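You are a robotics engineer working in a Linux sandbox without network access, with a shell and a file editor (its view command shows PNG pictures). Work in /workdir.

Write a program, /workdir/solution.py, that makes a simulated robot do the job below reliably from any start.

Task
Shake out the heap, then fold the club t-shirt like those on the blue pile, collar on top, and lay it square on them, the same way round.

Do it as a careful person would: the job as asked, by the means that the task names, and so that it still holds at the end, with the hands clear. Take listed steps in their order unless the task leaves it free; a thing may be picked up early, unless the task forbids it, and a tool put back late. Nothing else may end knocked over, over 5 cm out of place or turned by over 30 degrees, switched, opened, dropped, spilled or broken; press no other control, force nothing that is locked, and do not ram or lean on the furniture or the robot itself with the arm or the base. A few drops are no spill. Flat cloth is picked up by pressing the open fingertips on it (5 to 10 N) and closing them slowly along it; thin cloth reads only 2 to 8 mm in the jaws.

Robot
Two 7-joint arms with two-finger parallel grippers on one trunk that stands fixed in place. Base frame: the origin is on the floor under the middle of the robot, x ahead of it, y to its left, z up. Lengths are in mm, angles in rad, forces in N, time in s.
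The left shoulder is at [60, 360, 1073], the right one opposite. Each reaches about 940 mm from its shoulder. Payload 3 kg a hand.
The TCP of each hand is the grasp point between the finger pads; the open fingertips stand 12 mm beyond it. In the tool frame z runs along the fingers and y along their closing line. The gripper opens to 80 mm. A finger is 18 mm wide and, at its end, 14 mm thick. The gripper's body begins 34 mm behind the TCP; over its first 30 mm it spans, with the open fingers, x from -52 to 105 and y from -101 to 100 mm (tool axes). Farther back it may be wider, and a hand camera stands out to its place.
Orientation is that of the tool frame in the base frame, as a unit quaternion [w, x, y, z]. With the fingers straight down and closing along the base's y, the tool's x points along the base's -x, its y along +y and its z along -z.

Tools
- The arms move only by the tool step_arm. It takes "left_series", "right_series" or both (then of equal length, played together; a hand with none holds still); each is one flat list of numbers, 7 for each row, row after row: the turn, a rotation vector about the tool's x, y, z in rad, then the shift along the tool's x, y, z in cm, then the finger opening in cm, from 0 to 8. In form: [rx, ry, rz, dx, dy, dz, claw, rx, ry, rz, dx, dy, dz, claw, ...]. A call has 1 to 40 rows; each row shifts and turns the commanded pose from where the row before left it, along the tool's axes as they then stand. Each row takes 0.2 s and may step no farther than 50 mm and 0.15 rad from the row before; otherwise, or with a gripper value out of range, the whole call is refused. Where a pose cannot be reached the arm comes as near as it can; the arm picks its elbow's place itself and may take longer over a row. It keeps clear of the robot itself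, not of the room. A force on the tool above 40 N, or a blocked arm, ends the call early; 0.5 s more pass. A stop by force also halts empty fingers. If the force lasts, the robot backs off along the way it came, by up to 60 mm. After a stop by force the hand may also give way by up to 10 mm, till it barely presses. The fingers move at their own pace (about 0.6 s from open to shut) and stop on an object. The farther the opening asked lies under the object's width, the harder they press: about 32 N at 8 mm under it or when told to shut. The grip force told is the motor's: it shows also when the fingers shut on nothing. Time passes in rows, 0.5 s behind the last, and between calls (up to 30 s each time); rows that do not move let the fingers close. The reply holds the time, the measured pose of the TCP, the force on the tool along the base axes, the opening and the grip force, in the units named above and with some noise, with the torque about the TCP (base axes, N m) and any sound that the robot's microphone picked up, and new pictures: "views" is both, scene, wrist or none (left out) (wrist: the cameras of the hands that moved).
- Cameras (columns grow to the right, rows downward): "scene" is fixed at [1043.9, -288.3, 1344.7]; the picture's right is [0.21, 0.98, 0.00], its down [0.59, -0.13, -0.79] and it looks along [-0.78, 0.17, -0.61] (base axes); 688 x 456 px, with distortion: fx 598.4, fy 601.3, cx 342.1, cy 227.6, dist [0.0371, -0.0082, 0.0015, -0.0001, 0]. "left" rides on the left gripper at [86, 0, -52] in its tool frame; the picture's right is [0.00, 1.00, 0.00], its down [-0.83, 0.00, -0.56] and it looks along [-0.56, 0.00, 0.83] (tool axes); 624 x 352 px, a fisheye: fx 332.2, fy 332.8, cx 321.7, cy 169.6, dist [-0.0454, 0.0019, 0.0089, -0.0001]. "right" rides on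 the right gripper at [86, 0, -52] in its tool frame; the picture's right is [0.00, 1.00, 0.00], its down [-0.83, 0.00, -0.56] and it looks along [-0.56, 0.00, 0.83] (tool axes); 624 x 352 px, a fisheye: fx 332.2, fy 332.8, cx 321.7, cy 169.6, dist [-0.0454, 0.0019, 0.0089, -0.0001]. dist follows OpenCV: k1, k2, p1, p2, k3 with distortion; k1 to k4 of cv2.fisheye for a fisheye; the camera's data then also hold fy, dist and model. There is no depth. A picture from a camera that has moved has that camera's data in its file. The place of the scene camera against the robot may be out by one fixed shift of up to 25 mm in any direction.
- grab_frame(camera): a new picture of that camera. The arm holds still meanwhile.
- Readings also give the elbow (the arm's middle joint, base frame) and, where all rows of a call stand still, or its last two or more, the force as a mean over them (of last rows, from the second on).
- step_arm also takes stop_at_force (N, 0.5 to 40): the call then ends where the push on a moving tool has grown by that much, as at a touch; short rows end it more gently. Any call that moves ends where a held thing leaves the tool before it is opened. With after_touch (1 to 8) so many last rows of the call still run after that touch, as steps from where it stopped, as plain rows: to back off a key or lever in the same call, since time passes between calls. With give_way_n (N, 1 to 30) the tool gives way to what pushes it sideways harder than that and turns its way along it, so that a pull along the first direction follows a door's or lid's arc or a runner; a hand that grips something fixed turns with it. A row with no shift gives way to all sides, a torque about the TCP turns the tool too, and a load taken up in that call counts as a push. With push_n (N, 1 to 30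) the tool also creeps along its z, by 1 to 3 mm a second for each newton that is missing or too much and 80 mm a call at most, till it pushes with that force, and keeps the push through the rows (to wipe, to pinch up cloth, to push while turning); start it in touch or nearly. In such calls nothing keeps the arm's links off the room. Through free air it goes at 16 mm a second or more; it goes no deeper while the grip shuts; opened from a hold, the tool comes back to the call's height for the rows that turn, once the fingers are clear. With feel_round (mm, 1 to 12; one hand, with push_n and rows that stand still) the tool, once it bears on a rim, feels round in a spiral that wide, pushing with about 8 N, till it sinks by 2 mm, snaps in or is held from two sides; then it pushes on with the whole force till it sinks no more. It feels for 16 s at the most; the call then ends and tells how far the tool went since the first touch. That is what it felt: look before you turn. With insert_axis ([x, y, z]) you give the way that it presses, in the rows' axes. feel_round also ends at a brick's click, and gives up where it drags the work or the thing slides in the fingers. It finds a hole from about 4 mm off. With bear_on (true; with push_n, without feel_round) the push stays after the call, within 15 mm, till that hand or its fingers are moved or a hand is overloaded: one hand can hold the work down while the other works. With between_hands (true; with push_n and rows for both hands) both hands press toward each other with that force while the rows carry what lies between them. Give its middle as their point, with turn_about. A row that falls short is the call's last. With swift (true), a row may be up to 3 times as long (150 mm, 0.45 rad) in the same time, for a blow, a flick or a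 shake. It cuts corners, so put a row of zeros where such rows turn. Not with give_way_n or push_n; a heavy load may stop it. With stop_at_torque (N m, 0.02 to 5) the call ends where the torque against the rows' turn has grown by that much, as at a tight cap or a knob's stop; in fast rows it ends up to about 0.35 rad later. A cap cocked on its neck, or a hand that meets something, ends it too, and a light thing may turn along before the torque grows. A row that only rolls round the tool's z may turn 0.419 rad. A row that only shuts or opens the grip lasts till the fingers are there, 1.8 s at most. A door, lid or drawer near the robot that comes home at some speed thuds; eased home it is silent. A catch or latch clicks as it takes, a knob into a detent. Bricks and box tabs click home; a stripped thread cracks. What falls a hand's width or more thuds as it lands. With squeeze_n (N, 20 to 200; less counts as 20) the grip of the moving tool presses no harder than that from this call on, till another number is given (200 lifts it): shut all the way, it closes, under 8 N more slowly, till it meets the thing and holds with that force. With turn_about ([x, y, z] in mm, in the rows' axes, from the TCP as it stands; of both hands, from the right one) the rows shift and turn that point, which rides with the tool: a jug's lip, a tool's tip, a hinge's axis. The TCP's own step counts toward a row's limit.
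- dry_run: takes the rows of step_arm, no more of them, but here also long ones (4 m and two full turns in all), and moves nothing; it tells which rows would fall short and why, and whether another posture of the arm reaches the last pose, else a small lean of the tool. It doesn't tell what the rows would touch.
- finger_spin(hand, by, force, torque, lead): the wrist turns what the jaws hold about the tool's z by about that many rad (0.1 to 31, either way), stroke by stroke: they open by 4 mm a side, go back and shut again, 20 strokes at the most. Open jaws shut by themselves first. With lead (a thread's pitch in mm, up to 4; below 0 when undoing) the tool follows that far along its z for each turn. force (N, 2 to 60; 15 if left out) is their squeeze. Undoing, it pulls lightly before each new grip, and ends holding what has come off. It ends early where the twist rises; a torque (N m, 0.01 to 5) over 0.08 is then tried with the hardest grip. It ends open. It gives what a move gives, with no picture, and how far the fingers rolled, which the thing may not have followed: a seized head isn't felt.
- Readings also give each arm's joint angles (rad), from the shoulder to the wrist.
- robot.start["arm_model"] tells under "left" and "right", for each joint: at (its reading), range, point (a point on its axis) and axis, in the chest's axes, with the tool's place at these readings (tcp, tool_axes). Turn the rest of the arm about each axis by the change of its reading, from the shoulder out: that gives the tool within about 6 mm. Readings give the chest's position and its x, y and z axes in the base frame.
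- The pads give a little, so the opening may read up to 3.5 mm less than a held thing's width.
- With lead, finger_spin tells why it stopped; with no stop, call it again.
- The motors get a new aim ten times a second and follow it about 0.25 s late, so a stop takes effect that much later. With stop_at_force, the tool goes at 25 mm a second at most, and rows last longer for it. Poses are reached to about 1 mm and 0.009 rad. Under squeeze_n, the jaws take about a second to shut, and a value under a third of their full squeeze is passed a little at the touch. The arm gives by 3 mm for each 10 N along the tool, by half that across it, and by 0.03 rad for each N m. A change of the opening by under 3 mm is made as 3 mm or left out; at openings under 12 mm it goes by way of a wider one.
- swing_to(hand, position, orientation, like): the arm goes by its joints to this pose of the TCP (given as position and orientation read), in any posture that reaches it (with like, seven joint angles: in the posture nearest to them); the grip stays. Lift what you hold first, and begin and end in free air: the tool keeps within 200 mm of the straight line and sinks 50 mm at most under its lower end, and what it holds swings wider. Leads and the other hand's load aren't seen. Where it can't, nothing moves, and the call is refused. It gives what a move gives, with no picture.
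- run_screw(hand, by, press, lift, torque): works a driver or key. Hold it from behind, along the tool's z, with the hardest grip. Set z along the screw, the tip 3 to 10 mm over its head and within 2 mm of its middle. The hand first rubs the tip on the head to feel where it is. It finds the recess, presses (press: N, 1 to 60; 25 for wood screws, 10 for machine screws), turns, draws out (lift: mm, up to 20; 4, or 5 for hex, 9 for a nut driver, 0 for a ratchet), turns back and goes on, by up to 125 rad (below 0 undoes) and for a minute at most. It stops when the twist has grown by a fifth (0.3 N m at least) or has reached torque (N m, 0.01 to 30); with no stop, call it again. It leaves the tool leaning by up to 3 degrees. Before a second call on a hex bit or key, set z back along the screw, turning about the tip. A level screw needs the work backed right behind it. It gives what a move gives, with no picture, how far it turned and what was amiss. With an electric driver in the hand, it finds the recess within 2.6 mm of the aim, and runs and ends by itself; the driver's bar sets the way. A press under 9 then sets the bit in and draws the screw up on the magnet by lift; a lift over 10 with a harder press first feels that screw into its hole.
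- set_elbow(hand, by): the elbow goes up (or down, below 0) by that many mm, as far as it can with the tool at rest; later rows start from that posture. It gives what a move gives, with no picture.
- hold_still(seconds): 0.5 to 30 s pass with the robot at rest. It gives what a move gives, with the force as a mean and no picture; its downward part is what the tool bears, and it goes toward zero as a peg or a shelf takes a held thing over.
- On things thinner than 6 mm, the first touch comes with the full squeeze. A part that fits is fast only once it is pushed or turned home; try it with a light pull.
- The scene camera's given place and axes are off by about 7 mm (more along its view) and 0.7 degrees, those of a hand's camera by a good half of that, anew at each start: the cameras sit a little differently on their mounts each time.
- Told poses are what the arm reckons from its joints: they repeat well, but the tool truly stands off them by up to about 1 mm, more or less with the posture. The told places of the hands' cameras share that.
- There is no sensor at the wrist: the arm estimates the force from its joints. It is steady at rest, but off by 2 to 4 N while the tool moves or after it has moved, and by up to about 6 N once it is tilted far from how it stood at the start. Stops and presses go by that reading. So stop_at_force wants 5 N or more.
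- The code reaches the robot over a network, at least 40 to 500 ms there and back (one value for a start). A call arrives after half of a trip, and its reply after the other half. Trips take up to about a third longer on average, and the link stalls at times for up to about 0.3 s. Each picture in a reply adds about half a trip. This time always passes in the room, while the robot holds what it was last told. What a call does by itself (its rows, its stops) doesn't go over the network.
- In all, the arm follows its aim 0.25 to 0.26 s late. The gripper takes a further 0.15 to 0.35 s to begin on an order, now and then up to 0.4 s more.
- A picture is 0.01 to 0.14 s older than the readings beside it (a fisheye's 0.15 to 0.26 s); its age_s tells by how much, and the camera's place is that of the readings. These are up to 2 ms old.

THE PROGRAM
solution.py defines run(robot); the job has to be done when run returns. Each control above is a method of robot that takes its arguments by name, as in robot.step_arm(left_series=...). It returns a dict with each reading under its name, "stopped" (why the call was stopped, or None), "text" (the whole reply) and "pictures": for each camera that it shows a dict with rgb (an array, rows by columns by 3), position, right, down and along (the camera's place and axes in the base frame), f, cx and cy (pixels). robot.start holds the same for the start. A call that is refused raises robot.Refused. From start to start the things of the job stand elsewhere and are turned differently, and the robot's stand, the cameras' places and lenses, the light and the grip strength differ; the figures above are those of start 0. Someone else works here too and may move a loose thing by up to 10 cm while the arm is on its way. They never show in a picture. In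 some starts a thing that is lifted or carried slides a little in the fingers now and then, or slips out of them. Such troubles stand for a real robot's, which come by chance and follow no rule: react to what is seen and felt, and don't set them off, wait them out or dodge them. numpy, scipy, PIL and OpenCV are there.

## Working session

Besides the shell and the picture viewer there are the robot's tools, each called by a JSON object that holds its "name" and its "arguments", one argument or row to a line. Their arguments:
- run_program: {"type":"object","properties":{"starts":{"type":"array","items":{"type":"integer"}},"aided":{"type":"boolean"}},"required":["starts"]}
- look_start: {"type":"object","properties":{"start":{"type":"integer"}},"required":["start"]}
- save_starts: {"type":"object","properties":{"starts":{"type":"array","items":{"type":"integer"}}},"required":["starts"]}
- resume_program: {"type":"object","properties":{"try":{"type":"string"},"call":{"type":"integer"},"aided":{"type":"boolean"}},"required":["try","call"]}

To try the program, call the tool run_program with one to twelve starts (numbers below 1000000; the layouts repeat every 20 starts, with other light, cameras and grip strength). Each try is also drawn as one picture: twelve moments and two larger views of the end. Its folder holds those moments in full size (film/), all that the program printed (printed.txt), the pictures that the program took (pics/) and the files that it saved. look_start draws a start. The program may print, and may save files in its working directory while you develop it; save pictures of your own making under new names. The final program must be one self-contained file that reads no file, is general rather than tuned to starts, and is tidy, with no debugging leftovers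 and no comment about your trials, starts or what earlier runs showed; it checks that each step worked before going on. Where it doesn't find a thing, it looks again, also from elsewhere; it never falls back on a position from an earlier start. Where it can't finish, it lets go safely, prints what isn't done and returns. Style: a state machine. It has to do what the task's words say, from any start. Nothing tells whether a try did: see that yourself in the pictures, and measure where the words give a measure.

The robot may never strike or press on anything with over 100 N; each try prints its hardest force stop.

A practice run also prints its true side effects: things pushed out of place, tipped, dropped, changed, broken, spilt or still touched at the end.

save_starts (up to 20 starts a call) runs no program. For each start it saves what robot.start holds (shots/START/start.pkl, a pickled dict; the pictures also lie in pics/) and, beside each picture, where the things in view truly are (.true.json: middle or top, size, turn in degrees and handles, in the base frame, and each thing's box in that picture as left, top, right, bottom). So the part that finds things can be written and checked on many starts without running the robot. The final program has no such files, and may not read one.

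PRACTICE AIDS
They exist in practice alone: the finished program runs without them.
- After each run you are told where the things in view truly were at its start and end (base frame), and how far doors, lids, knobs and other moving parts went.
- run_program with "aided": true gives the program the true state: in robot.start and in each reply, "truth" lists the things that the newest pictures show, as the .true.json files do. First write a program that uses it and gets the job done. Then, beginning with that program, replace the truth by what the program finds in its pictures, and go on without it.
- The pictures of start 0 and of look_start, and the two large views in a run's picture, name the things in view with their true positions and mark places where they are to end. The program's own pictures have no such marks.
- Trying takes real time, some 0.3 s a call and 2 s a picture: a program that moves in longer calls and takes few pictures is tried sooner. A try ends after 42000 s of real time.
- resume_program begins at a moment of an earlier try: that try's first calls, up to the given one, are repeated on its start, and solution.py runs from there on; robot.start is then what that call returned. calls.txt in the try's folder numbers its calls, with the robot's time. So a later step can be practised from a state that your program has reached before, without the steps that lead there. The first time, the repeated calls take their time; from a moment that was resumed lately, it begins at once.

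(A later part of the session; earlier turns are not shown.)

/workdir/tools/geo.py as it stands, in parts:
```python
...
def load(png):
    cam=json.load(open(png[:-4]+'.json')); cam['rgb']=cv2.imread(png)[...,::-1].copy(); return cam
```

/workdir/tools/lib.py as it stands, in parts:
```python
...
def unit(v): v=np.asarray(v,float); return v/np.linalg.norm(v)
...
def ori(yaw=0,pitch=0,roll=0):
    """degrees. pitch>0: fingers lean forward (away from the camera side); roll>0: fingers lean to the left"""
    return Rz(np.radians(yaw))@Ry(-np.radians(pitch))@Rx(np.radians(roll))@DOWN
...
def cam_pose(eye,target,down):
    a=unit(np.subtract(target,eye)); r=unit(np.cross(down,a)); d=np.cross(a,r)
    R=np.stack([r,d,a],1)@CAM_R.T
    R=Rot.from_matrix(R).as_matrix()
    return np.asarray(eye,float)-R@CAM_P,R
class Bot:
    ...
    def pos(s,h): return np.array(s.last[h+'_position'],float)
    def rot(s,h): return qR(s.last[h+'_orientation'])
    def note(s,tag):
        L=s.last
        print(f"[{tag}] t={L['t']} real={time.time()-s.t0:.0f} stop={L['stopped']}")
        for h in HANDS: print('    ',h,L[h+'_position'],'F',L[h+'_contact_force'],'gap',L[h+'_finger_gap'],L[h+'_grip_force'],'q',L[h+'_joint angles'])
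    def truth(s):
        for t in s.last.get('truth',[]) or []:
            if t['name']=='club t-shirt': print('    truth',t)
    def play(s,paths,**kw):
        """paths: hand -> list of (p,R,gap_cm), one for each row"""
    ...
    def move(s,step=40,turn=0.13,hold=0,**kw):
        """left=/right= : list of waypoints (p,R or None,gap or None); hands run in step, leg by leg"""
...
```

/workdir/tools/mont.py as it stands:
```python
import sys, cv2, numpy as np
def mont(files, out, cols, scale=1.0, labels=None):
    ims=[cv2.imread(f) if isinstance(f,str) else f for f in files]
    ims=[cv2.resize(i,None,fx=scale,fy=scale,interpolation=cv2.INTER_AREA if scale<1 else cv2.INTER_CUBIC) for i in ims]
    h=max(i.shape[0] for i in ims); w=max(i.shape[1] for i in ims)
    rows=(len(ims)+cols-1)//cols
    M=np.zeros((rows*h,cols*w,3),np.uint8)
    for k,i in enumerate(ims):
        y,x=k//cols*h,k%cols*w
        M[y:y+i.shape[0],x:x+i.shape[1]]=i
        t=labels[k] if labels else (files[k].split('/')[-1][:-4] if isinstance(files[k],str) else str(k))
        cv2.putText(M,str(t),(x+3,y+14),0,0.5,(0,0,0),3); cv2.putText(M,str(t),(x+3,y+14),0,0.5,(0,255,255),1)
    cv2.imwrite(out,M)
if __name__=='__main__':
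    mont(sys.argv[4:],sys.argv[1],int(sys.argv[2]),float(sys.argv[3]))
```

{"name": "run_program", "arguments": {
  "starts": [3],
  "aided": true
}}

```text
start 3: the program ran to its end; ended at 15 s after 5 calls; force stops 0; side effects: club tee is still touched; picture: runs/003_start3/film.png
truly, at the start (base frame, mm): club t-shirt middle [639.0, -200.0, 775.0], its own corners (two of the hem, then the upper outer ends) [[558.0, -195.0, 742.0], [634.0, -177.0, 741.0], [656.0, -298.0, 741.0], [578.0, -127.0, 743.0]], the middle of its top edge [730.0, -253.0, 741.0], 17% lying open; parts box middle [461.0, -677.0, 972.0], turned -177.0 degrees; parts box middle [452.0, -683.0, 1012.0], turned -177.0 degrees; parts box middle [462.0, -685.0, 1060.0], turned -174.0 degrees; parts box middle [458.0, -678.0, 1120.0], turned 178.0 degrees; folded club t-shirt middle [666.0, 132.0, 786.0], turned -101.0 degrees; folded club t-shirt middle [664.0, 131.0, 765.0], turned -104.0 degrees; parts box middle [455.0, -681.0, 1172.0], turned 180.0 degrees; shirt board middle [664.0, 134.0, 747.0], turned -102.0 degrees; parts box middle [689.0, -678.0, 1002.0], turned -179.0 degrees; parts box middle [685.0, -681.0, 1050.0], turned -178.0 degrees; parts box middle [682.0, -683.0, 967.0], turned -180.0 degrees; parts box middle [697.0, -682.0, 1110.0], turned -178.0 degrees
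truly, at the end (base frame, mm): club t-shirt middle [588.0, -195.0, 1282.0], its own corners (two of the hem, then the upper outer ends) [[539.0, -206.0, 1167.0], [585.0, -194.0, 1258.0], [598.0, -222.0, 1228.0], [597.0, -161.0, 1114.0]], the middle of its top edge [687.0, -221.0, 1260.0], 11% lying open; folded club t-shirt middle [666.0, 132.0, 786.0], turned -101.0 degrees; folded club t-shirt middle [664.0, 131.0, 765.0], turned -104.0 degrees; shirt board middle [664.0, 134.0, 747.0], turned -102.0 degrees
98, 0.85, 0.335]
t: 2.2
left_position: [449.8, 250.8, 1100.8]
left_orientation: [0.001, 0.0, 1.0, -0.001]
left_contact_force: [-0.4, -1.5, 0.6]
left_wrist_torque: [0.05, -0.01, -0.06]
left_finger_gap: 80.0
left_grip_force: 0.1
left_joint angles: [0.33, -0.463, -0.052, 2.463, -0.023, 1.14, 0.293]
left_elbow: [-2.0, 386.2, 1393.1]
right_position: [638.6, -200.1, 949.3]
right_orientation: [-0.002, -0.001, 1.0, -0.001]
right_contact_force: [-1.5, -2.2, -0.1]
right_wrist_torque: [0.25, -0.1, 0.12]
right_finger_gap: 80.0
right_grip_force: 0.0
right_joint angles: [0.04, 0.309, 0.241, 1.998, -0.098, 0.85, 0.335]
right_elbow: [230.8, -333.0, 1350.0]
left joints allow a turn about the tool's z of: [4.887, -1.92]
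right joints allow a turn about the tool's z of: [1.745, -4.538]
chest position: [-0.1, -0.3, 1072.8]
chest axes: [[1.0, 0.0001, 0.0001], [-0.0001, 1.0, 0.0002], [-0.0001, -0.0002, 1.0]]
[down] t=3.8 real=31 stop=None
     left [449.9, 250.4, 1100.7] F [1.0, -1.1, 0.5] gap 80.0 0.1 q [0.33, -0.459, -0.049, 2.461, -0.024, 1.14, 0.295]
     right [640.1, -199.9, 791.1] F [-0.2, -0.1, 3.1] gap 80.0 0.0 q [0.093, 0.613, 0.171, 1.998, -0.19, 0.545, 0.394]
[touch] t=5.7 real=95 stop=stopped in row 4 (right hand): the force on the tool changed by as much as was asked; the commanded pose now lies on the row's line, as far along as the tool got
     left [450.2, 250.4, 1100.4] F [-0.6, 0.1, 0.3] gap 80.0 0.0 q [0.33, -0.459, -0.049, 2.461, -0.024, 1.14, 0.295]
     right [641.0, -199.3, 773.8] F [0.2, -0.2, 5.6] gap 80.0 0.0 q [0.101, 0.653, 0.161, 1.986, -0.195, 0.515, 0.4]
[shut] t=9.0 real=228 stop=None
     left [450.2, 250.3, 1100.5] F [-0.9, -0.7, 1.1] gap 80.0 0.0 q [0.33, -0.459, -0.049, 2.461, -0.024, 1.14, 0.295]
     right [640.4, -200.8, 775.8] F [0.9, -1.9, 3.6] gap 15.1 32.7 q [0.096, 0.646, 0.162, 1.995, -0.192, 0.508, 0.396]
[up] t=14.6 real=444 stop=None
     left [472.2, 216.7, 1049.0] F [1.5, 2.3, 4.0] gap 80.0 0.1 q [0.216, 0.22, -0.403, 2.648, 1.833, 2.108, 0.342]
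     right [579.4, -196.0, 1348.3] F [-0.5, -0.8, -1.6] gap 14.5 35.5 q [0.075, 0.073, 0.251, 1.253, -0.024, 1.82, 0.325]
    truth {'name': 'club t-shirt', 'centre': [587.0, -194.0, 1282.0], 'corners': [[531.0, -250.0, 1241.0], [688.0, -235.0, 1267.0], [665.0, -131.0, 1216.0], [494.0, -193.0, 1221.0]], 'top_z': 1386.0, 'own_corners': [[539.0, -206.0, 1167.0], [585.0, -194.0, 1258.0], [597.0, -222.0, 1228.0], [596.0, -161.0, 1114.0]], 'lies_open': 0.11, 'neck': [687.0, -220.0, 1260.0]}
```

```bash
cd /workdir; ls -R runs/003_start3 | head -60; cat runs/003_start3/calls.txt | cut -c1-300; head -30 runs/003_start3/printed.txt | cut -c1-400; lscpu | head -40
```

```text
runs/003_start3:
calls.txt
film
film.png
pics
printed.txt
solution.py

runs/003_start3/film:
00_0s.png
01_0s.png
02_6s.png
03_6s.png
04_6s.png
05_6s.png
06_15s.png
07_15s.png
08_15s.png
09_15s.png
10_15s.png
11_15s.png

runs/003_start3/pics:
000_left.json
000_left.png
000_right.json
000_right.png
000_scene.json
000_scene.png
001_left.json
001_left.png
001_right.json
001_right.png
002_right.json
002_right.png
006_left.json
006_left.png
006_right.json
006_right.png
006_scene.json
006_scene.png
1 2.2 s step_arm
2 3.8 s step_arm
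3 5.7 s step_arm
4 9.0 s step_arm
5 14.6 s step_arm
[start] t=0.0 real=0 stop=None
     left [483.2, 43.1, 1029.0] F [0.0, 0.0, 0.0] gap 80.0 0.0 q [0.49, -0.01, 0.152, 2.196, 0.002, 0.956, 0.642]
     right [397.7, -386.8, 1012.2] F [0.0, 0.0, 0.0] gap 80.0 0.1 q [-0.122, -0.59, 0.045, 2.798, 0.031, 0.934, -0.105]
dict_keys(['stopped', 'text', 't', 'left_position', 'left_orientation', 'left_contact_force', 'left_wrist_torque', 'left_finger_gap', 'left_grip_force', 'left_joint angles', 'left_elbow', 'right_position', 'right_orientation', 'right_contact_force', 'right_wrist_torque', 'right_finger_gap', 'right_grip_force', 'right_joint angles', 'right_elbow', 'chest position', 'chest axes', 'truth', 'pictures'
    truth {'name': 'club t-shirt', 'centre': [639.0, -200.0, 775.0], 'corners': [[611.0, -300.0, 746.0], [737.0, -266.0, 750.0], [677.0, -115.0, 750.0], [530.0, -132.0, 744.0]], 'top_z': 868.0, 'own_corners': [[558.0, -195.0, 742.0], [634.0, -177.0, 741.0], [656.0, -298.0, 741.0], [578.0, -127.0, 743.0]], 'lies_open': 0.17, 'neck': [730.0, -253.0, 741.0]}
[above] t=2.2 real=8 stop=None
     left [449.8, 250.8, 1100.8] F [-0.4, -1.5, 0.6] gap 80.0 0.1 q [0.33, -0.463, -0.052, 2.463, -0.023, 1.14, 0.293]
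     right [638.6, -200.1, 949.3] F [-1.5, -2.2, -0.1] gap 80.0 0.0 q [0.04, 0.309, 0.241, 1.998, -0.098, 0.85, 0.335]
t: 2.2
left_position: [449.8, 250.8, 1100.8]
left_orientation: [0.001, 0.0, 1.0, -0.001]
left_contact_force: [-0.4, -1.5, 0.6]
left_wrist_torque: [0.05, -0.01, -0.06]
left_finger_gap: 80.0
left_grip_force: 0.1
left_joint angles: [0.33, -0.463, -0.052, 2.463, -0.023, 1.14, 0.293]
left_elbow: [-2.0, 386.2, 1393.1]
right_position: [638.6, -200.1, 949.3]
right_orientation: [-0.002, -0.001, 1.0, -0.001]
right_contact_force: [-1.5, -2.2, -0.1]
right_wrist_torque: [0.25, -0.1, 0.12]
right_finger_gap: 80.0
right_grip_force: 0.0
right_joint angles: [0.04, 0.309, 0.241, 1.998, -0.098, 0.85, 0.335]
right_elbow: [230.8, -333.0, 1350.0]
left joints allow a turn about the tool's z of: [4.887, -1.92]
right joints allow a turn about the tool's z of: [1.745, -4.538]
chest position: [-0.1, -0.3, 1072.8]
chest axes: [[1.0, 0.0001, 0.0001], [-0.0001, 1.0, 0.0002], [-0.0001, -0.0002, 1.0]]
[down] t=3.8 real=31 stop=Nonebash: lscpu: command not found
```

View /workdir/runs/003_start3/film.png

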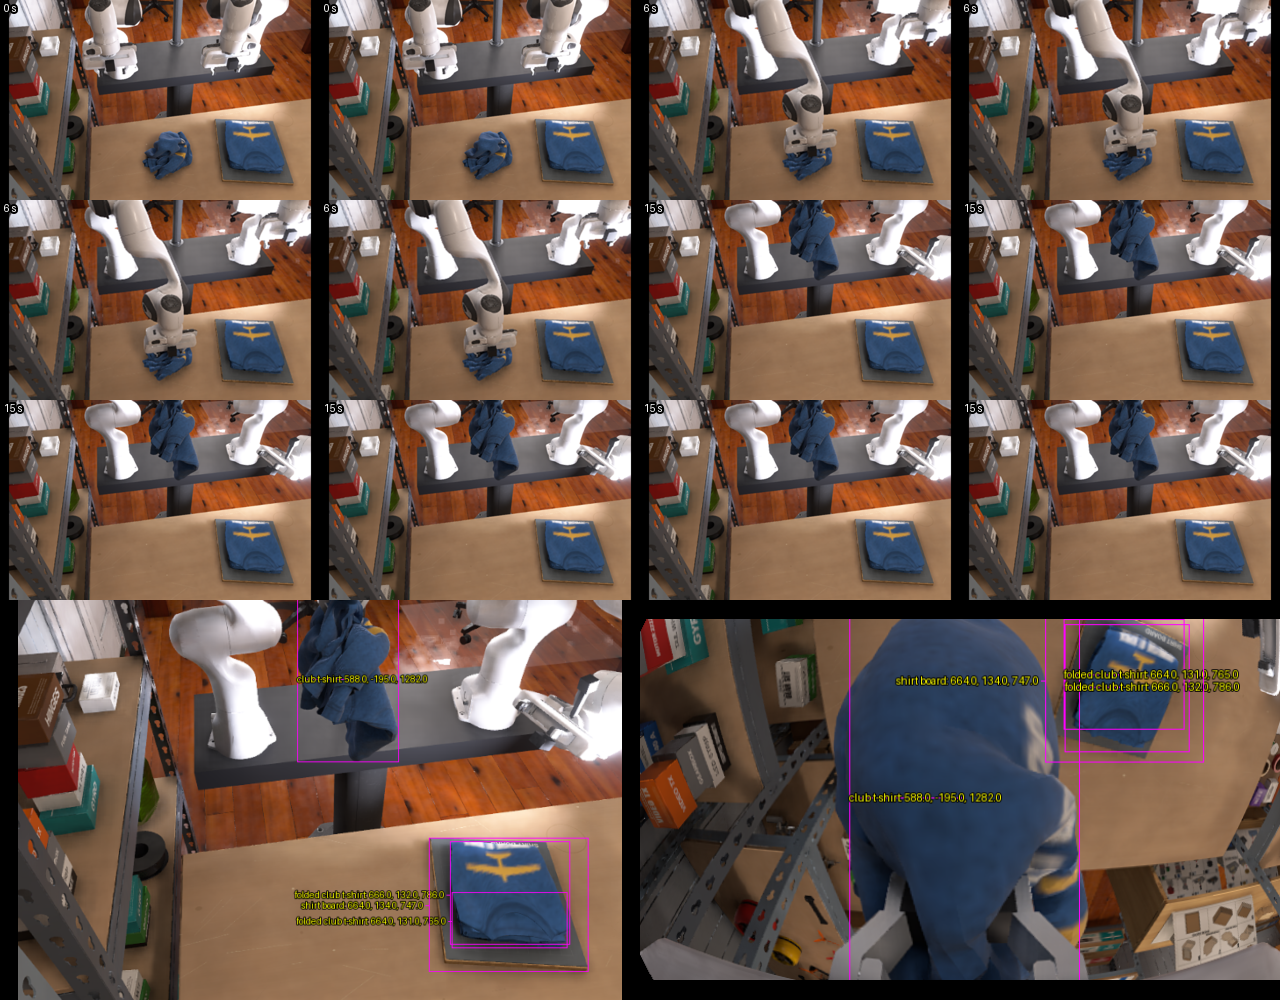

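View /workdir/view/a.png

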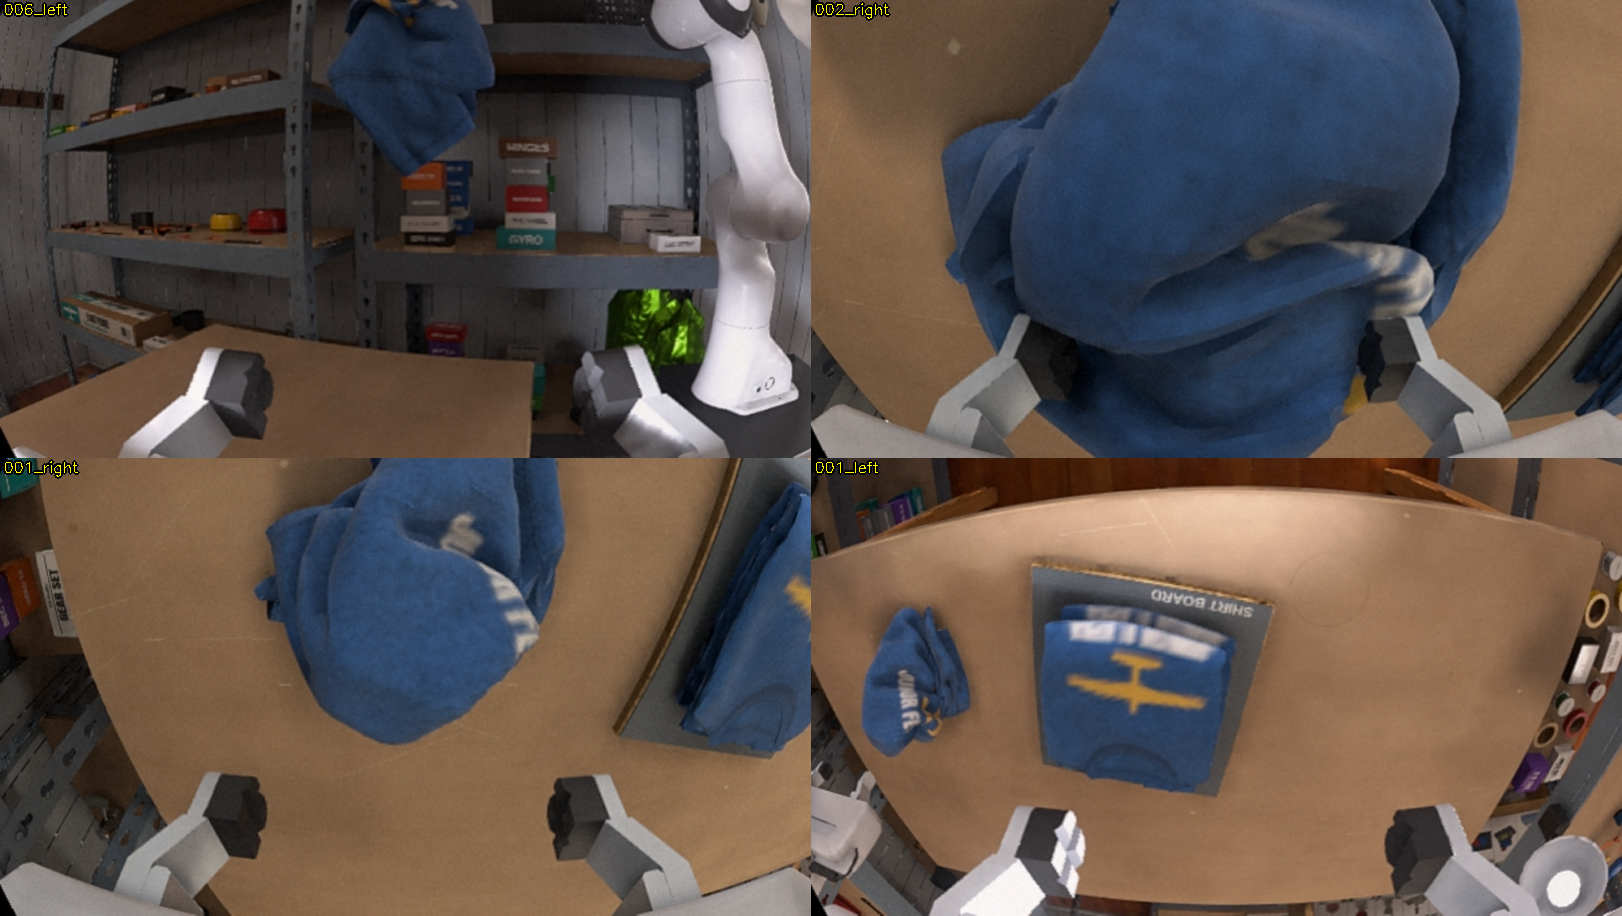

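```bash
cd /workdir; cat >> tools/lib.py <<'E'
def which_start(robot):
    import pickle
    p=np.array(robot.start['left_position'])
    return int(np.argmin([np.linalg.norm(p-pickle.load(open(f'/workdir/shots/{i}/start.pkl','rb'))['left_position']) for i in range(20)]))
def shirt(L): return [t for t in L['truth'] if t['name']=='club t-shirt'][0]
E
cat > solution.py <<'E'
import sys; sys.path.insert(0,'/workdir/tools')
from lib import *
def run(robot):
    k=which_start(robot); print('start',k,'wall',time.time())
    b=Bot(robot); T=shirt(robot.start); c=np.array(T['centre'])
    if k==0:
        b.move(left=(np.array([450,300,1100.]),ori()),right=[(np.array([c[0]-10,c[1],950.]),ori(),5),(np.array([c[0]-10,c[1],835.]),ori(),5)],step=48); b.note('above')
        b.move(right=(b.pos('right'),None,0)); b.note('shut')
    else:
        g=np.array({3:T['own_corners'][2],1:T['own_corners'][0],2:T['neck']}[k]); d=unit((c-g)*[1,1,0]); g=g+12*d
        yaw=np.degrees(np.arctan2(d[1],d[0])); yaw=(yaw+90)%180-90
        b.move(left=(np.array([450,300,1100.]),ori()),right=[(np.array([g[0],g[1],920.]),ori(yaw),4),(np.array([g[0],g[1],770.]),ori(yaw),4)],step=48,views='wrist'); b.note('above')
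        p=b.pos('right'); R=b.rot('right')
        b.play({'right':[(p,R,g) for g in (4,4,3,2,1,0,0)]},push_n=7); b.note('pinch'); print(b.last['text'][:600])
    p,R=cam_pose([500,380,1150],[560,-180,1150],[0,0,-1])
    top=np.array([560,-180,1450.]); Rt=ori(0,50)
    b.move(right=[(b.pos('right')+[0,0,100],None),(top,Rt)],left=[(b.pos('left'),None),(p,R)],step=49,views='both'); b.note('up'); b.truth()
    P=[]
    for i in range(3): P+=[(top+[0,0,-120],Rt,0)]*2+[(top,Rt,0)]*2
    b.play({'right':P+[P[-1]]*2},swift=True,views='both'); b.note('shaken'); b.truth()
    print('wall',time.time())
E
```

```text
(no output)
```

{"name": "run_program", "arguments": {
  "starts": [0,1,2,3],
  "aided": true
}}

```text
start 0: the program ran to its end; ended at 16 s after 4 calls; force stops 0; side effects: club tee is still touched; picture: runs/004_start0/film.png
truly, at the start (base frame, mm): club t-shirt middle [621.0, -220.0, 775.0], its own corners (two of the hem, then the upper outer ends) [[702.0, -225.0, 742.0], [626.0, -243.0, 741.0], [604.0, -122.0, 741.0], [682.0, -293.0, 743.0]], the middle of its top edge [530.0, -167.0, 741.0], 17% lying open; folded club t-shirt middle [639.0, 104.0, 786.0], turned -105.0 degrees; folded club t-shirt middle [637.0, 106.0, 765.0], turned -108.0 degrees; shirt board middle [636.0, 106.0, 747.0], turned -106.0 degrees; parts box middle [458.0, -678.0, 1120.0], turned 178.0 degrees; parts box middle [462.0, -685.0, 1060.0], turned -174.0 degrees; parts box middle [452.0, -683.0, 1012.0], turned -177.0 degrees; parts box middle [461.0, -677.0, 972.0], turned -177.0 degrees; parts box middle [685.0, -681.0, 1050.0], turned -178.0 degrees
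truly, at the end (base frame, mm): club t-shirt middle [587.0, -185.0, 1298.0], its own corners (two of the hem, then the upper outer ends) [[626.0, -143.0, 1213.0], [607.0, -208.0, 1298.0], [525.0, -170.0, 1159.0], [656.0, -182.0, 1147.0]], the middle of its top edge [545.0, -217.0, 1184.0], 11% lying open; folded club t-shirt middle [639.0, 104.0, 786.0], turned -105.0 degrees; folded club t-shirt middle [637.0, 106.0, 765.0], turned -108.0 degrees; shirt board middle [636.0, 106.0, 747.0], turned -106.0 degrees
start 0 wall 1798550656.658624
[above] t=2.7 real=59 stop=None
     left [449.3, 300.3, 1099.9] F [3.0, 0.3, 1.9] gap 79.9 0.1 q [0.272, -0.499, -0.108, 2.492, -0.058, 1.147, 0.201]
     right [610.8, -219.1, 835.3] F [-0.5, 0.9, 0.1] gap 50.0 0.1 q [0.147, 0.438, 0.099, 2.149, -0.082, 0.562, 0.304]
[shut] t=6.0 real=388 stop=None
     left [449.4, 300.3, 1099.9] F [3.1, 0.2, 1.8] gap 79.9 0.0 q [0.272, -0.499, -0.108, 2.492, -0.058, 1.147, 0.201]
     right [611.2, -219.4, 835.6] F [-0.6, 0.7, -0.3] gap 4.1 32.3 q [0.147, 0.436, 0.099, 2.149, -0.082, 0.562, 0.304]
[up] t=11.4 real=788 stop=None
     left [510.2, 289.8, 1107.5] F [-0.9, -4.8, 3.7] gap 79.9 0.0 q [0.066, 0.272, -0.417, 2.428, 1.726, 2.297, 0.578]
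     right [558.7, -181.8, 1449.9] F [-1.7, 0.3, 1.4] gap 4.1 31.5 q [0.119, -0.428, 0.223, 1.868, -0.237, 0.874, 0.438]
    truth {'name': 'club t-shirt', 'centre': [594.0, -185.0, 1302.0], 'corners': [[614.0, -288.0, 1194.0], [651.0, -260.0, 1188.0], [642.0, -105.0, 1309.0], [501.0, -161.0, 1260.0]], 'top_z': 1458.0, 'own_corners': [[634.0, -140.0, 1222.0], [620.0, -206.0, 1306.0], [535.0, -168.0, 1163.0], [668.0, -174.0, 1162.0]], 'lies_open': 0.11, 'neck': [548.0, -227.0, 1185.0]}
[shaken] t=15.6 real=1085 stop=None
     left [509.8, 290.0, 1107.5] F [-0.1, -5.5, 3.8] gap 79.9 0.0 q [0.065, 0.272, -0.419, 2.428, 1.723, 2.297, 0.576]
     right [559.1, -179.8, 1450.0] F [-0.6, 1.9, -0.3] gap 4.1 32.1 q [0.094, -0.426, 0.246, 1.866, -0.239, 0.871, 0.445]
    truth {'name': 'club t-shirt', 'centre': [588.0, -185.0, 1299.0], 'corners': [[588.0, -288.0, 1187.0], [659.0, -200.0, 1168.0], [646.0, -109.0, 1305.0], [495.0, -164.0, 1259.0]], 'top_z': 1456.0, 'own_corners': [[627.0, -143.0, 1213.0], [607.0, -208.0, 1299.0], [526.0, -170.0, 1159.0], [659.0, -183.0, 1148.0]], 'lies_open': 0.11, 'neck': [547.0, -218.0, 1184.0]}
wall 1798551741.8110285

start 1: the program ran to its end; ended at 15 s after 4 calls; force stops 0; side effects: club tee is still touched; picture: runs/004_start1/film.png
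truly, at the start (base frame, mm): club t-shirt middle [639.0, -200.0, 775.0], its own corners (two of the hem, then the upper outer ends) [[558.0, -196.0, 742.0], [634.0, -177.0, 741.0], [655.0, -298.0, 741.0], [578.0, -127.0, 743.0]], the middle of its top edge [730.0, -253.0, 741.0], 17% lying open; folded club t-shirt middle [656.0, 132.0, 786.0], turned -63.0 degrees; folded club t-shirt middle [653.0, 134.0, 765.0], turned -65.0 degrees; shirt board middle [654.0, 132.0, 747.0], turned -64.0 degrees; parts box middle [452.0, -683.0, 1012.0], turned -178.0 degrees; parts box middle [461.0, -677.0, 972.0], turned -177.0 degrees; parts box middle [462.0, -686.0, 1060.0], turned -174.0 degrees
truly, at the end (base frame, mm): club t-shirt middle [596.0, -183.0, 1331.0], its own corners (two of the hem, then the upper outer ends) [[572.0, -140.0, 1346.0], [534.0, -231.0, 1187.0], [623.0, -204.0, 1146.0], [541.0, -158.0, 1246.0]], the middle of its top edge [623.0, -165.0, 1241.0], 12% lying open; folded club t-shirt middle [656.0, 132.0, 786.0], turned -63.0 degrees; folded club t-shirt middle [653.0, 134.0, 765.0], turned -65.0 degrees; shirt board middle [654.0, 132.0, 747.0], turned -64.0 degrees
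start 1 wall 1798550656.6555576
[above] t=2.6 real=80 stop=None
     left [449.8, 300.3, 1099.7] F [1.1, 1.1, -0.3] gap 79.9 0.0 q [0.216, -0.496, -0.058, 2.491, -0.03, 1.145, 0.178]
     right [570.3, -196.1, 771.1] F [-0.9, -1.6, 0.9] gap 40.0 0.2 q [0.143, 0.534, 0.145, 2.234, -0.195, 0.386, 0.499]
[pinch] t=5.6 real=459 stop=None
     left [449.9, 300.4, 1099.7] F [1.2, 0.7, -0.4] gap 79.9 0.0 q [0.216, -0.496, -0.058, 2.491, -0.03, 1.145, 0.178]
     right [571.0, -195.8, 762.2] F [-1.1, 1.9, 6.3] gap 7.8 19.2 q [0.147, 0.559, 0.14, 2.229, -0.199, 0.363, 0.501]
t: 5.6
left_position: [449.9, 300.4, 1099.7]
left_orientation: [0.0, 0.0, 1.0, 0.0]
left_contact_force: [1.2, 0.7, -0.4]
left_mean force: [1.21, 0.6, -0.35]
left_wrist_torque: [0.02, 0.11, -0.05]
left_finger_gap: 79.9
left_grip_force: 0.0
left_joint angles: [0.216, -0.496, -0.058, 2.491, -0.03, 1.145, 0.178]
left_elbow: [-15.0, 380.8, 1390.0]
right_position: [571.0, -195.8, 762.2]
right_orientation: [0.002, 0.024, 1.0, 0.002]
right_contact_force: [-1.1, 1.9, 6.3]
right_mean force: [-0.72, 0.5, 3.97]
right_wrist_torque: [-0.04, -0.15, -0.05]
right_finger_gap: 7.8
right_grip_force: 19.2
right_jo
[up] t=10.8 real=914 stop=None
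     left [510.0, 290.0, 1107.8] F [1.9, 2.7, 3.4] gap 79.9 0.1 q [0.012, 0.265, -0.363, 2.433, 1.724, 2.283, 0.581]
     right [560.8, -178.1, 1447.1] F [-0.7, -2.0, -3.6] gap 7.0 17.7 q [0.082, -0.421, 0.258, 1.862, -0.234, 0.876, 0.44]
    truth {'name': 'club t-shirt', 'centre': [604.0, -177.0, 1332.0], 'corners': [[564.0, -251.0, 1226.0], [699.0, -175.0, 1240.0], [645.0, -79.0, 1292.0], [532.0, -158.0, 1257.0]], 'top_z': 1472.0, 'own_corners': [[583.0, -136.0, 1345.0], [548.0, -228.0, 1188.0], [647.0, -194.0, 1155.0], [545.0, -149.0, 1250.0]], 'lies_open': 0.12, 'neck': [638.0, -154.0, 1242.0]}
[shaken] t=14.7 real=1195 stop=None
     left [509.9, 289.8, 1107.8] F [2.8, 2.3, 2.4] gap 79.9 0.0 q [0.012, 0.265, -0.363, 2.431, 1.723, 2.283, 0.579]
     right [560.3, -179.6, 1449.5] F [-0.2, -2.4, -0.7] gap 7.0 17.6 q [0.08, -0.424, 0.255, 1.862, -0.215, 0.869, 0.422]
    truth {'name': 'club t-shirt', 'centre': [597.0, -181.0, 1331.0], 'corners': [[595.0, -263.0, 1247.0], [684.0, -174.0, 1235.0], [598.0, -80.0, 1289.0], [525.0, -239.0, 1199.0]], 'top_z': 1474.0, 'own_corners': [[573.0, -139.0, 1346.0], [532.0, -230.0, 1188.0], [627.0, -197.0, 1147.0], [543.0, -156.0, 1245.0]], 'lies_open': 0.12, 'neck': [627.0, -162.0, 1242.0]}
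wall 1798551851.2178957

start 2: the program ran to its end; ended at 23 s after 4 calls; force stops 0; side effects: club tee is still touched; picture: runs/004_start2/film.png
truly, at the start (base frame, mm): club t-shirt middle [621.0, -220.0, 775.0], its own corners (two of the hem, then the upper outer ends) [[702.0, -225.0, 742.0], [626.0, -243.0, 741.0], [604.0, -122.0, 741.0], [682.0, -293.0, 743.0]], the middle of its top edge [530.0, -167.0, 741.0], 17% lying open; parts box middle [458.0, -678.0, 1120.0], turned 178.0 degrees; parts box middle [462.0, -685.0, 1060.0], turned -174.0 degrees; parts box middle [452.0, -683.0, 1012.0], turned -177.0 degrees; parts box middle [461.0, -677.0, 972.0], turned -177.0 degrees; parts box middle [685.0, -681.0, 1050.0], turned -178.0 degrees; parts box middle [697.0, -682.0, 1110.0], turned -178.0 degrees; parts box middle [689.0, -678.0, 1002.0], turned -179.0 degrees; parts box middle [682.0, -683.0, 967.0], turned -180.0 degrees; folded club t-shirt middle [602.0, 203.0, 786.0], turned -88.0 degrees; folded club t-shirt middle [599.0, 207.0, 765.0], turned -90.0 degrees; shirt board middle [599.0, 204.0, 747.0], turned -89.0 degrees
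truly, at the end (base frame, mm): club t-shirt middle [584.0, -184.0, 1202.0], its own corners (two of the hem, then the upper outer ends) [[630.0, -240.0, 983.0], [603.0, -166.0, 1011.0], [631.0, -158.0, 1244.0], [542.0, -213.0, 1151.0]], the middle of its top edge [557.0, -154.0, 1366.0], 9% lying open; folded club t-shirt middle [602.0, 203.0, 786.0], turned -88.0 degrees; folded club t-shirt middle [599.0, 207.0, 765.0], turned -90.0 degrees; shirt board middle [599.0, 204.0, 747.0], turned -89.0 degrees
start 2 wall 1798550656.6555464
[above] t=3.3 real=82 stop=None
     left [450.1, 300.1, 1100.3] F [-1.4, -0.5, -0.6] gap 80.1 0.1 q [0.321, -0.499, -0.152, 2.489, -0.08, 1.148, 0.218]
     right [540.2, -172.6, 770.1] F [-0.8, -0.6, 1.6] gap 39.9 0.1 q [0.07, 0.515, 0.255, 2.299, -0.347, 0.363, 1.147]
[pinch] t=13.0 real=1078 stop=None
     left [449.9, 300.0, 1100.3] F [-1.4, -0.3, -0.6] gap 80.1 0.0 q [0.321, -0.499, -0.152, 2.489, -0.08, 1.148, 0.218]
     right [540.9, -172.9, 757.0] F [-1.2, 1.6, 6.9] gap 7.7 3.0 q [0.099, 0.548, 0.222, 2.288, -0.37, 0.33, 1.171]
t: 13.0
left_position: [449.9, 300.0, 1100.3]
left_orientation: [0.0, 0.002, 1.0, 0.001]
left_contact_force: [-1.4, -0.3, -0.6]
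left_mean force: [-1.39, -0.31, -0.55]
left_wrist_torque: [-0.04, -0.4, -0.01]
left_finger_gap: 80.1
left_grip_force: 0.0
left_joint angles: [0.321, -0.499, -0.152, 2.489, -0.08, 1.148, 0.218]
left_elbow: [-11.9, 396.8, 1389.1]
right_position: [540.9, -172.9, 757.0]
right_orientation: [0.004, 0.262, 0.965, 0.001]
right_contact_force: [-1.2, 1.6, 6.9]
right_mean force: [-1.53, 0.65, 5.6]
right_wrist_torque: [-0.27, -0.12, -0.06]
right_finger_gap: 7.7
right_grip_force: 
[up] t=18.4 real=1430 stop=None
     left [510.7, 289.4, 1108.0] F [-1.6, -1.0, 5.1] gap 80.1 0.1 q [0.157, 0.286, -0.51, 2.429, 1.751, 2.325, 0.59]
     right [564.9, -180.6, 1446.4] F [0.5, -0.2, -0.8] gap 2.1 19.2 q [0.058, -0.415, 0.267, 1.857, -0.201, 0.869, 0.414]
    truth {'name': 'club t-shirt', 'centre': [591.0, -187.0, 1203.0], 'corners': [[610.0, -274.0, 990.0], [681.0, -143.0, 1043.0], [582.0, -117.0, 1282.0], [510.0, -205.0, 1206.0]], 'top_z': 1450.0, 'own_corners': [[637.0, -257.0, 987.0], [588.0, -157.0, 1010.0], [638.0, -127.0, 1245.0], [541.0, -217.0, 1151.0]], 'lies_open': 0.11, 'neck': [570.0, -154.0, 1366.0]}
[shaken] t=22.5 real=1614 stop=None
     left [510.5, 289.5, 1108.0] F [-1.1, -1.1, 5.1] gap 80.1 0.0 q [0.157, 0.286, -0.51, 2.429, 1.749, 2.325, 0.588]
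     right [559.8, -179.9, 1450.3] F [-2.3, -0.4, -0.7] gap 2.1 19.2 q [0.047, -0.428, 0.281, 1.859, -0.211, 0.876, 0.422]
    truth {'name': 'club t-shirt', 'centre': [583.0, -184.0, 1202.0], 'corners': [[597.0, -258.0, 997.0], [665.0, -207.0, 1043.0], [582.0, -119.0, 1277.0], [503.0, -168.0, 1236.0]], 'top_z': 1455.0, 'own_corners': [[629.0, -239.0, 983.0], [601.0, -166.0, 1011.0], [631.0, -158.0, 1244.0], [541.0, -212.0, 1151.0]], 'lies_open': 0.09, 'neck': [558.0, -154.0, 1366.0]}
wall 1798552270.4591916

start 3: the program ran to its end; ended at 17 s after 4 calls; force stops 0; side effects: club tee is still touched; picture: runs/004_start3/film.png
truly, at the start (base frame, mm): club t-shirt middle [639.0, -200.0, 775.0], its own corners (two of the hem, then the upper outer ends) [[558.0, -195.0, 742.0], [634.0, -177.0, 741.0], [656.0, -298.0, 741.0], [578.0, -127.0, 743.0]], the middle of its top edge [730.0, -253.0, 741.0], 17% lying open; parts box middle [461.0, -677.0, 972.0], turned -177.0 degrees; parts box middle [452.0, -683.0, 1012.0], turned -177.0 degrees; parts box middle [462.0, -685.0, 1060.0], turned -174.0 degrees; parts box middle [458.0, -678.0, 1120.0], turned 178.0 degrees; folded club t-shirt middle [666.0, 132.0, 786.0], turned -101.0 degrees; folded club t-shirt middle [664.0, 131.0, 765.0], turned -104.0 degrees; parts box middle [455.0, -681.0, 1172.0], turned 180.0 degrees; shirt board middle [664.0, 134.0, 747.0], turned -102.0 degrees; parts box middle [689.0, -678.0, 1002.0], turned -179.0 degrees; parts box middle [685.0, -681.0, 1050.0], turned -178.0 degrees; parts box middle [682.0, -683.0, 967.0], turned -180.0 degrees; parts box middle [697.0, -682.0, 1110.0], turned -178.0 degrees
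truly, at the end (base frame, mm): club t-shirt middle [547.0, -178.0, 1273.0], its own corners (two of the hem, then the upper outer ends) [[623.0, -210.0, 1272.0], [554.0, -196.0, 1309.0], [613.0, -189.0, 1425.0], [470.0, -217.0, 1025.0]], the middle of its top edge [526.0, -220.0, 1171.0], 10% lying open; folded club t-shirt middle [666.0, 132.0, 786.0], turned -101.0 degrees; folded club t-shirt middle [664.0, 131.0, 765.0], turned -104.0 degrees; shirt board middle [664.0, 134.0, 747.0], turned -102.0 degrees
start 3 wall 1798550656.660325
[above] t=3.8 real=82 stop=None
     left [450.4, 300.4, 1100.4] F [0.5, -0.9, 1.1] gap 80.0 0.1 q [0.276, -0.497, -0.112, 2.489, -0.059, 1.148, 0.202]
     right [653.9, -286.6, 769.6] F [-0.5, 0.0, 1.5] gap 40.0 0.0 q [-0.021, 0.653, 0.138, 1.997, -0.176, 0.506, 1.642]
[pinch] t=7.9 real=552 stop=None
     left [450.2, 300.4, 1100.5] F [0.3, -0.9, 1.1] gap 80.0 0.0 q [0.276, -0.497, -0.112, 2.489, -0.058, 1.148, 0.202]
     right [654.3, -286.2, 758.2] F [0.4, -1.1, 6.7] gap 4.6 32.6 q [-0.021, 0.679, 0.134, 1.991, -0.175, 0.476, 1.639]
t: 7.9
left_position: [450.2, 300.4, 1100.5]
left_orientation: [0.0, 0.0, 1.0, 0.0]
left_contact_force: [0.3, -0.9, 1.1]
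left_mean force: [0.47, -0.87, 1.09]
left_wrist_torque: [-0.15, -0.01, -0.1]
left_finger_gap: 80.0
left_grip_force: 0.0
left_joint angles: [0.276, -0.497, -0.112, 2.489, -0.058, 1.148, 0.202]
left_elbow: [-13.0, 390.2, 1390.1]
right_position: [654.3, -286.2, 758.2]
right_orientation: [0.0, 0.644, 0.765, 0.003]
right_contact_force: [0.4, -1.1, 6.7]
right_mean force: [-0.2, -0.64, 4.05]
right_wrist_torque: [0.22, 0.1, 0.07]
right_finger_gap: 4.6
right_grip_force: 32.6
right_jo
[up] t=13.2 real=989 stop=None
     left [509.4, 289.6, 1108.3] F [0.8, 2.2, 2.8] gap 80.0 0.0 q [0.07, 0.269, -0.422, 2.431, 1.728, 2.297, 0.579]
     right [562.9, -176.5, 1446.8] F [-1.6, -0.2, -0.8] gap 4.1 31.6 q [0.225, -0.401, 0.157, 1.854, -0.316, 0.887, 0.497]
    truth {'name': 'club t-shirt', 'centre': [546.0, -173.0, 1273.0], 'corners': [[586.0, -258.0, 1287.0], [580.0, -95.0, 1312.0], [538.0, -92.0, 1281.0], [448.0, -233.0, 1134.0]], 'top_z': 1450.0, 'own_corners': [[625.0, -226.0, 1282.0], [555.0, -189.0, 1307.0], [615.0, -188.0, 1421.0], [463.0, -206.0, 1036.0]], 'lies_open': 0.1, 'neck': [529.0, -211.0, 1170.0]}
[shaken] t=17.0 real=1295 stop=None
     left [509.7, 289.9, 1107.9] F [1.4, 2.0, 3.3] gap 80.0 0.0 q [0.07, 0.271, -0.422, 2.429, 1.726, 2.297, 0.578]
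     right [560.3, -180.5, 1449.8] F [-2.1, 0.0, -0.1] gap 4.3 32.1 q [0.194, -0.412, 0.171, 1.855, -0.284, 0.888, 0.461]
    truth {'name': 'club t-shirt', 'centre': [547.0, -178.0, 1273.0], 'corners': [[593.0, -257.0, 1290.0], [625.0, -211.0, 1283.0], [552.0, -96.0, 1271.0], [456.0, -237.0, 1127.0]], 'top_z': 1453.0, 'own_corners': [[623.0, -212.0, 1273.0], [555.0, -197.0, 1309.0], [613.0, -189.0, 1425.0], [469.0, -213.0, 1026.0]], 'lies_open': 0.1, 'neck': [527.0, -221.0, 1171.0]}
wall 1798551951.6873443
```

```bash
cd /workdir; grep -h -E 'wall|^\[|truth' runs/00[4-7]*/printed.txt | cut -c1-420
```

```text
start 0 wall 1798550656.658624
[above] t=2.7 real=59 stop=None
[shut] t=6.0 real=388 stop=None
[up] t=11.4 real=788 stop=None
    truth {'name': 'club t-shirt', 'centre': [594.0, -185.0, 1302.0], 'corners': [[614.0, -288.0, 1194.0], [651.0, -260.0, 1188.0], [642.0, -105.0, 1309.0], [501.0, -161.0, 1260.0]], 'top_z': 1458.0, 'own_corners': [[634.0, -140.0, 1222.0], [620.0, -206.0, 1306.0], [535.0, -168.0, 1163.0], [668.0, -174.0, 1162.0]], 'lies_open': 0.11, 'neck': [548.0, -227.0, 1185.0]}
[shaken] t=15.6 real=1085 stop=None
    truth {'name': 'club t-shirt', 'centre': [588.0, -185.0, 1299.0], 'corners': [[588.0, -288.0, 1187.0], [659.0, -200.0, 1168.0], [646.0, -109.0, 1305.0], [495.0, -164.0, 1259.0]], 'top_z': 1456.0, 'own_corners': [[627.0, -143.0, 1213.0], [607.0, -208.0, 1299.0], [526.0, -170.0, 1159.0], [659.0, -183.0, 1148.0]], 'lies_open': 0.11, 'neck': [547.0, -218.0, 1184.0]}
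wall 1798551741.8110285
start 1 wall 1798550656.6555576
[above] t=2.6 real=80 stop=None
[pinch] t=5.6 real=459 stop=None
[up] t=10.8 real=914 stop=None
    truth {'name': 'club t-shirt', 'centre': [604.0, -177.0, 1332.0], 'corners': [[564.0, -251.0, 1226.0], [699.0, -175.0, 1240.0], [645.0, -79.0, 1292.0], [532.0, -158.0, 1257.0]], 'top_z': 1472.0, 'own_corners': [[583.0, -136.0, 1345.0], [548.0, -228.0, 1188.0], [647.0, -194.0, 1155.0], [545.0, -149.0, 1250.0]], 'lies_open': 0.12, 'neck': [638.0, -154.0, 1242.0]}
[shaken] t=14.7 real=1195 stop=None
    truth {'name': 'club t-shirt', 'centre': [597.0, -181.0, 1331.0], 'corners': [[595.0, -263.0, 1247.0], [684.0, -174.0, 1235.0], [598.0, -80.0, 1289.0], [525.0, -239.0, 1199.0]], 'top_z': 1474.0, 'own_corners': [[573.0, -139.0, 1346.0], [532.0, -230.0, 1188.0], [627.0, -197.0, 1147.0], [543.0, -156.0, 1245.0]], 'lies_open': 0.12, 'neck': [627.0, -162.0, 1242.0]}
wall 1798551851.2178957
start 2 wall 1798550656.6555464
[above] t=3.3 real=82 stop=None
[pinch] t=13.0 real=1078 stop=None
[up] t=18.4 real=1430 stop=None
    truth {'name': 'club t-shirt', 'centre': [591.0, -187.0, 1203.0], 'corners': [[610.0, -274.0, 990.0], [681.0, -143.0, 1043.0], [582.0, -117.0, 1282.0], [510.0, -205.0, 1206.0]], 'top_z': 1450.0, 'own_corners': [[637.0, -257.0, 987.0], [588.0, -157.0, 1010.0], [638.0, -127.0, 1245.0], [541.0, -217.0, 1151.0]], 'lies_open': 0.11, 'neck': [570.0, -154.0, 1366.0]}
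[shaken] t=22.5 real=1614 stop=None
    truth {'name': 'club t-shirt', 'centre': [583.0, -184.0, 1202.0], 'corners': [[597.0, -258.0, 997.0], [665.0, -207.0, 1043.0], [582.0, -119.0, 1277.0], [503.0, -168.0, 1236.0]], 'top_z': 1455.0, 'own_corners': [[629.0, -239.0, 983.0], [601.0, -166.0, 1011.0], [631.0, -158.0, 1244.0], [541.0, -212.0, 1151.0]], 'lies_open': 0.09, 'neck': [558.0, -154.0, 1366.0]}
wall 1798552270.4591916
start 3 wall 1798550656.660325
[above] t=3.8 real=82 stop=None
[pinch] t=7.9 real=552 stop=None
[up] t=13.2 real=989 stop=None
    truth {'name': 'club t-shirt', 'centre': [546.0, -173.0, 1273.0], 'corners': [[586.0, -258.0, 1287.0], [580.0, -95.0, 1312.0], [538.0, -92.0, 1281.0], [448.0, -233.0, 1134.0]], 'top_z': 1450.0, 'own_corners': [[625.0, -226.0, 1282.0], [555.0, -189.0, 1307.0], [615.0, -188.0, 1421.0], [463.0, -206.0, 1036.0]], 'lies_open': 0.1, 'neck': [529.0, -211.0, 1170.0]}
[shaken] t=17.0 real=1295 stop=None
    truth {'name': 'club t-shirt', 'centre': [547.0, -178.0, 1273.0], 'corners': [[593.0, -257.0, 1290.0], [625.0, -211.0, 1283.0], [552.0, -96.0, 1271.0], [456.0, -237.0, 1127.0]], 'top_z': 1453.0, 'own_corners': [[623.0, -212.0, 1273.0], [555.0, -197.0, 1309.0], [613.0, -189.0, 1425.0], [469.0, -213.0, 1026.0]], 'lies_open': 0.1, 'neck': [527.0, -221.0, 1171.0]}
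wall 1798551951.6873443
```

```bash
cd /workdir; ls runs/004_start2/pics; python3 - <<'E'
import sys,glob; sys.path.insert(0,'tools')
from mont import mont
fs=[]
for k in range(4):
    L=sorted(glob.glob(f'runs/004_start{k}/pics/*_left.png')); R=sorted(glob.glob(f'runs/004_start{k}/pics/*_right.png'));S=sorted(glob.glob(f'runs/004_start{k}/pics/*_scene.png'))
    fs+=[L[-1],R[-1],S[-1]]
mont(fs,'view/a.png',3,0.9)
E
```

```text
000_left.json
000_left.png
000_right.json
000_right.png
000_scene.json
000_scene.png
001_left.json
001_left.png
001_right.json
001_right.png
004_left.json
004_left.png
004_right.json
004_right.png
004_scene.json
004_scene.png
005_right.json
005_right.png
005_scene.json
005_scene.png
```

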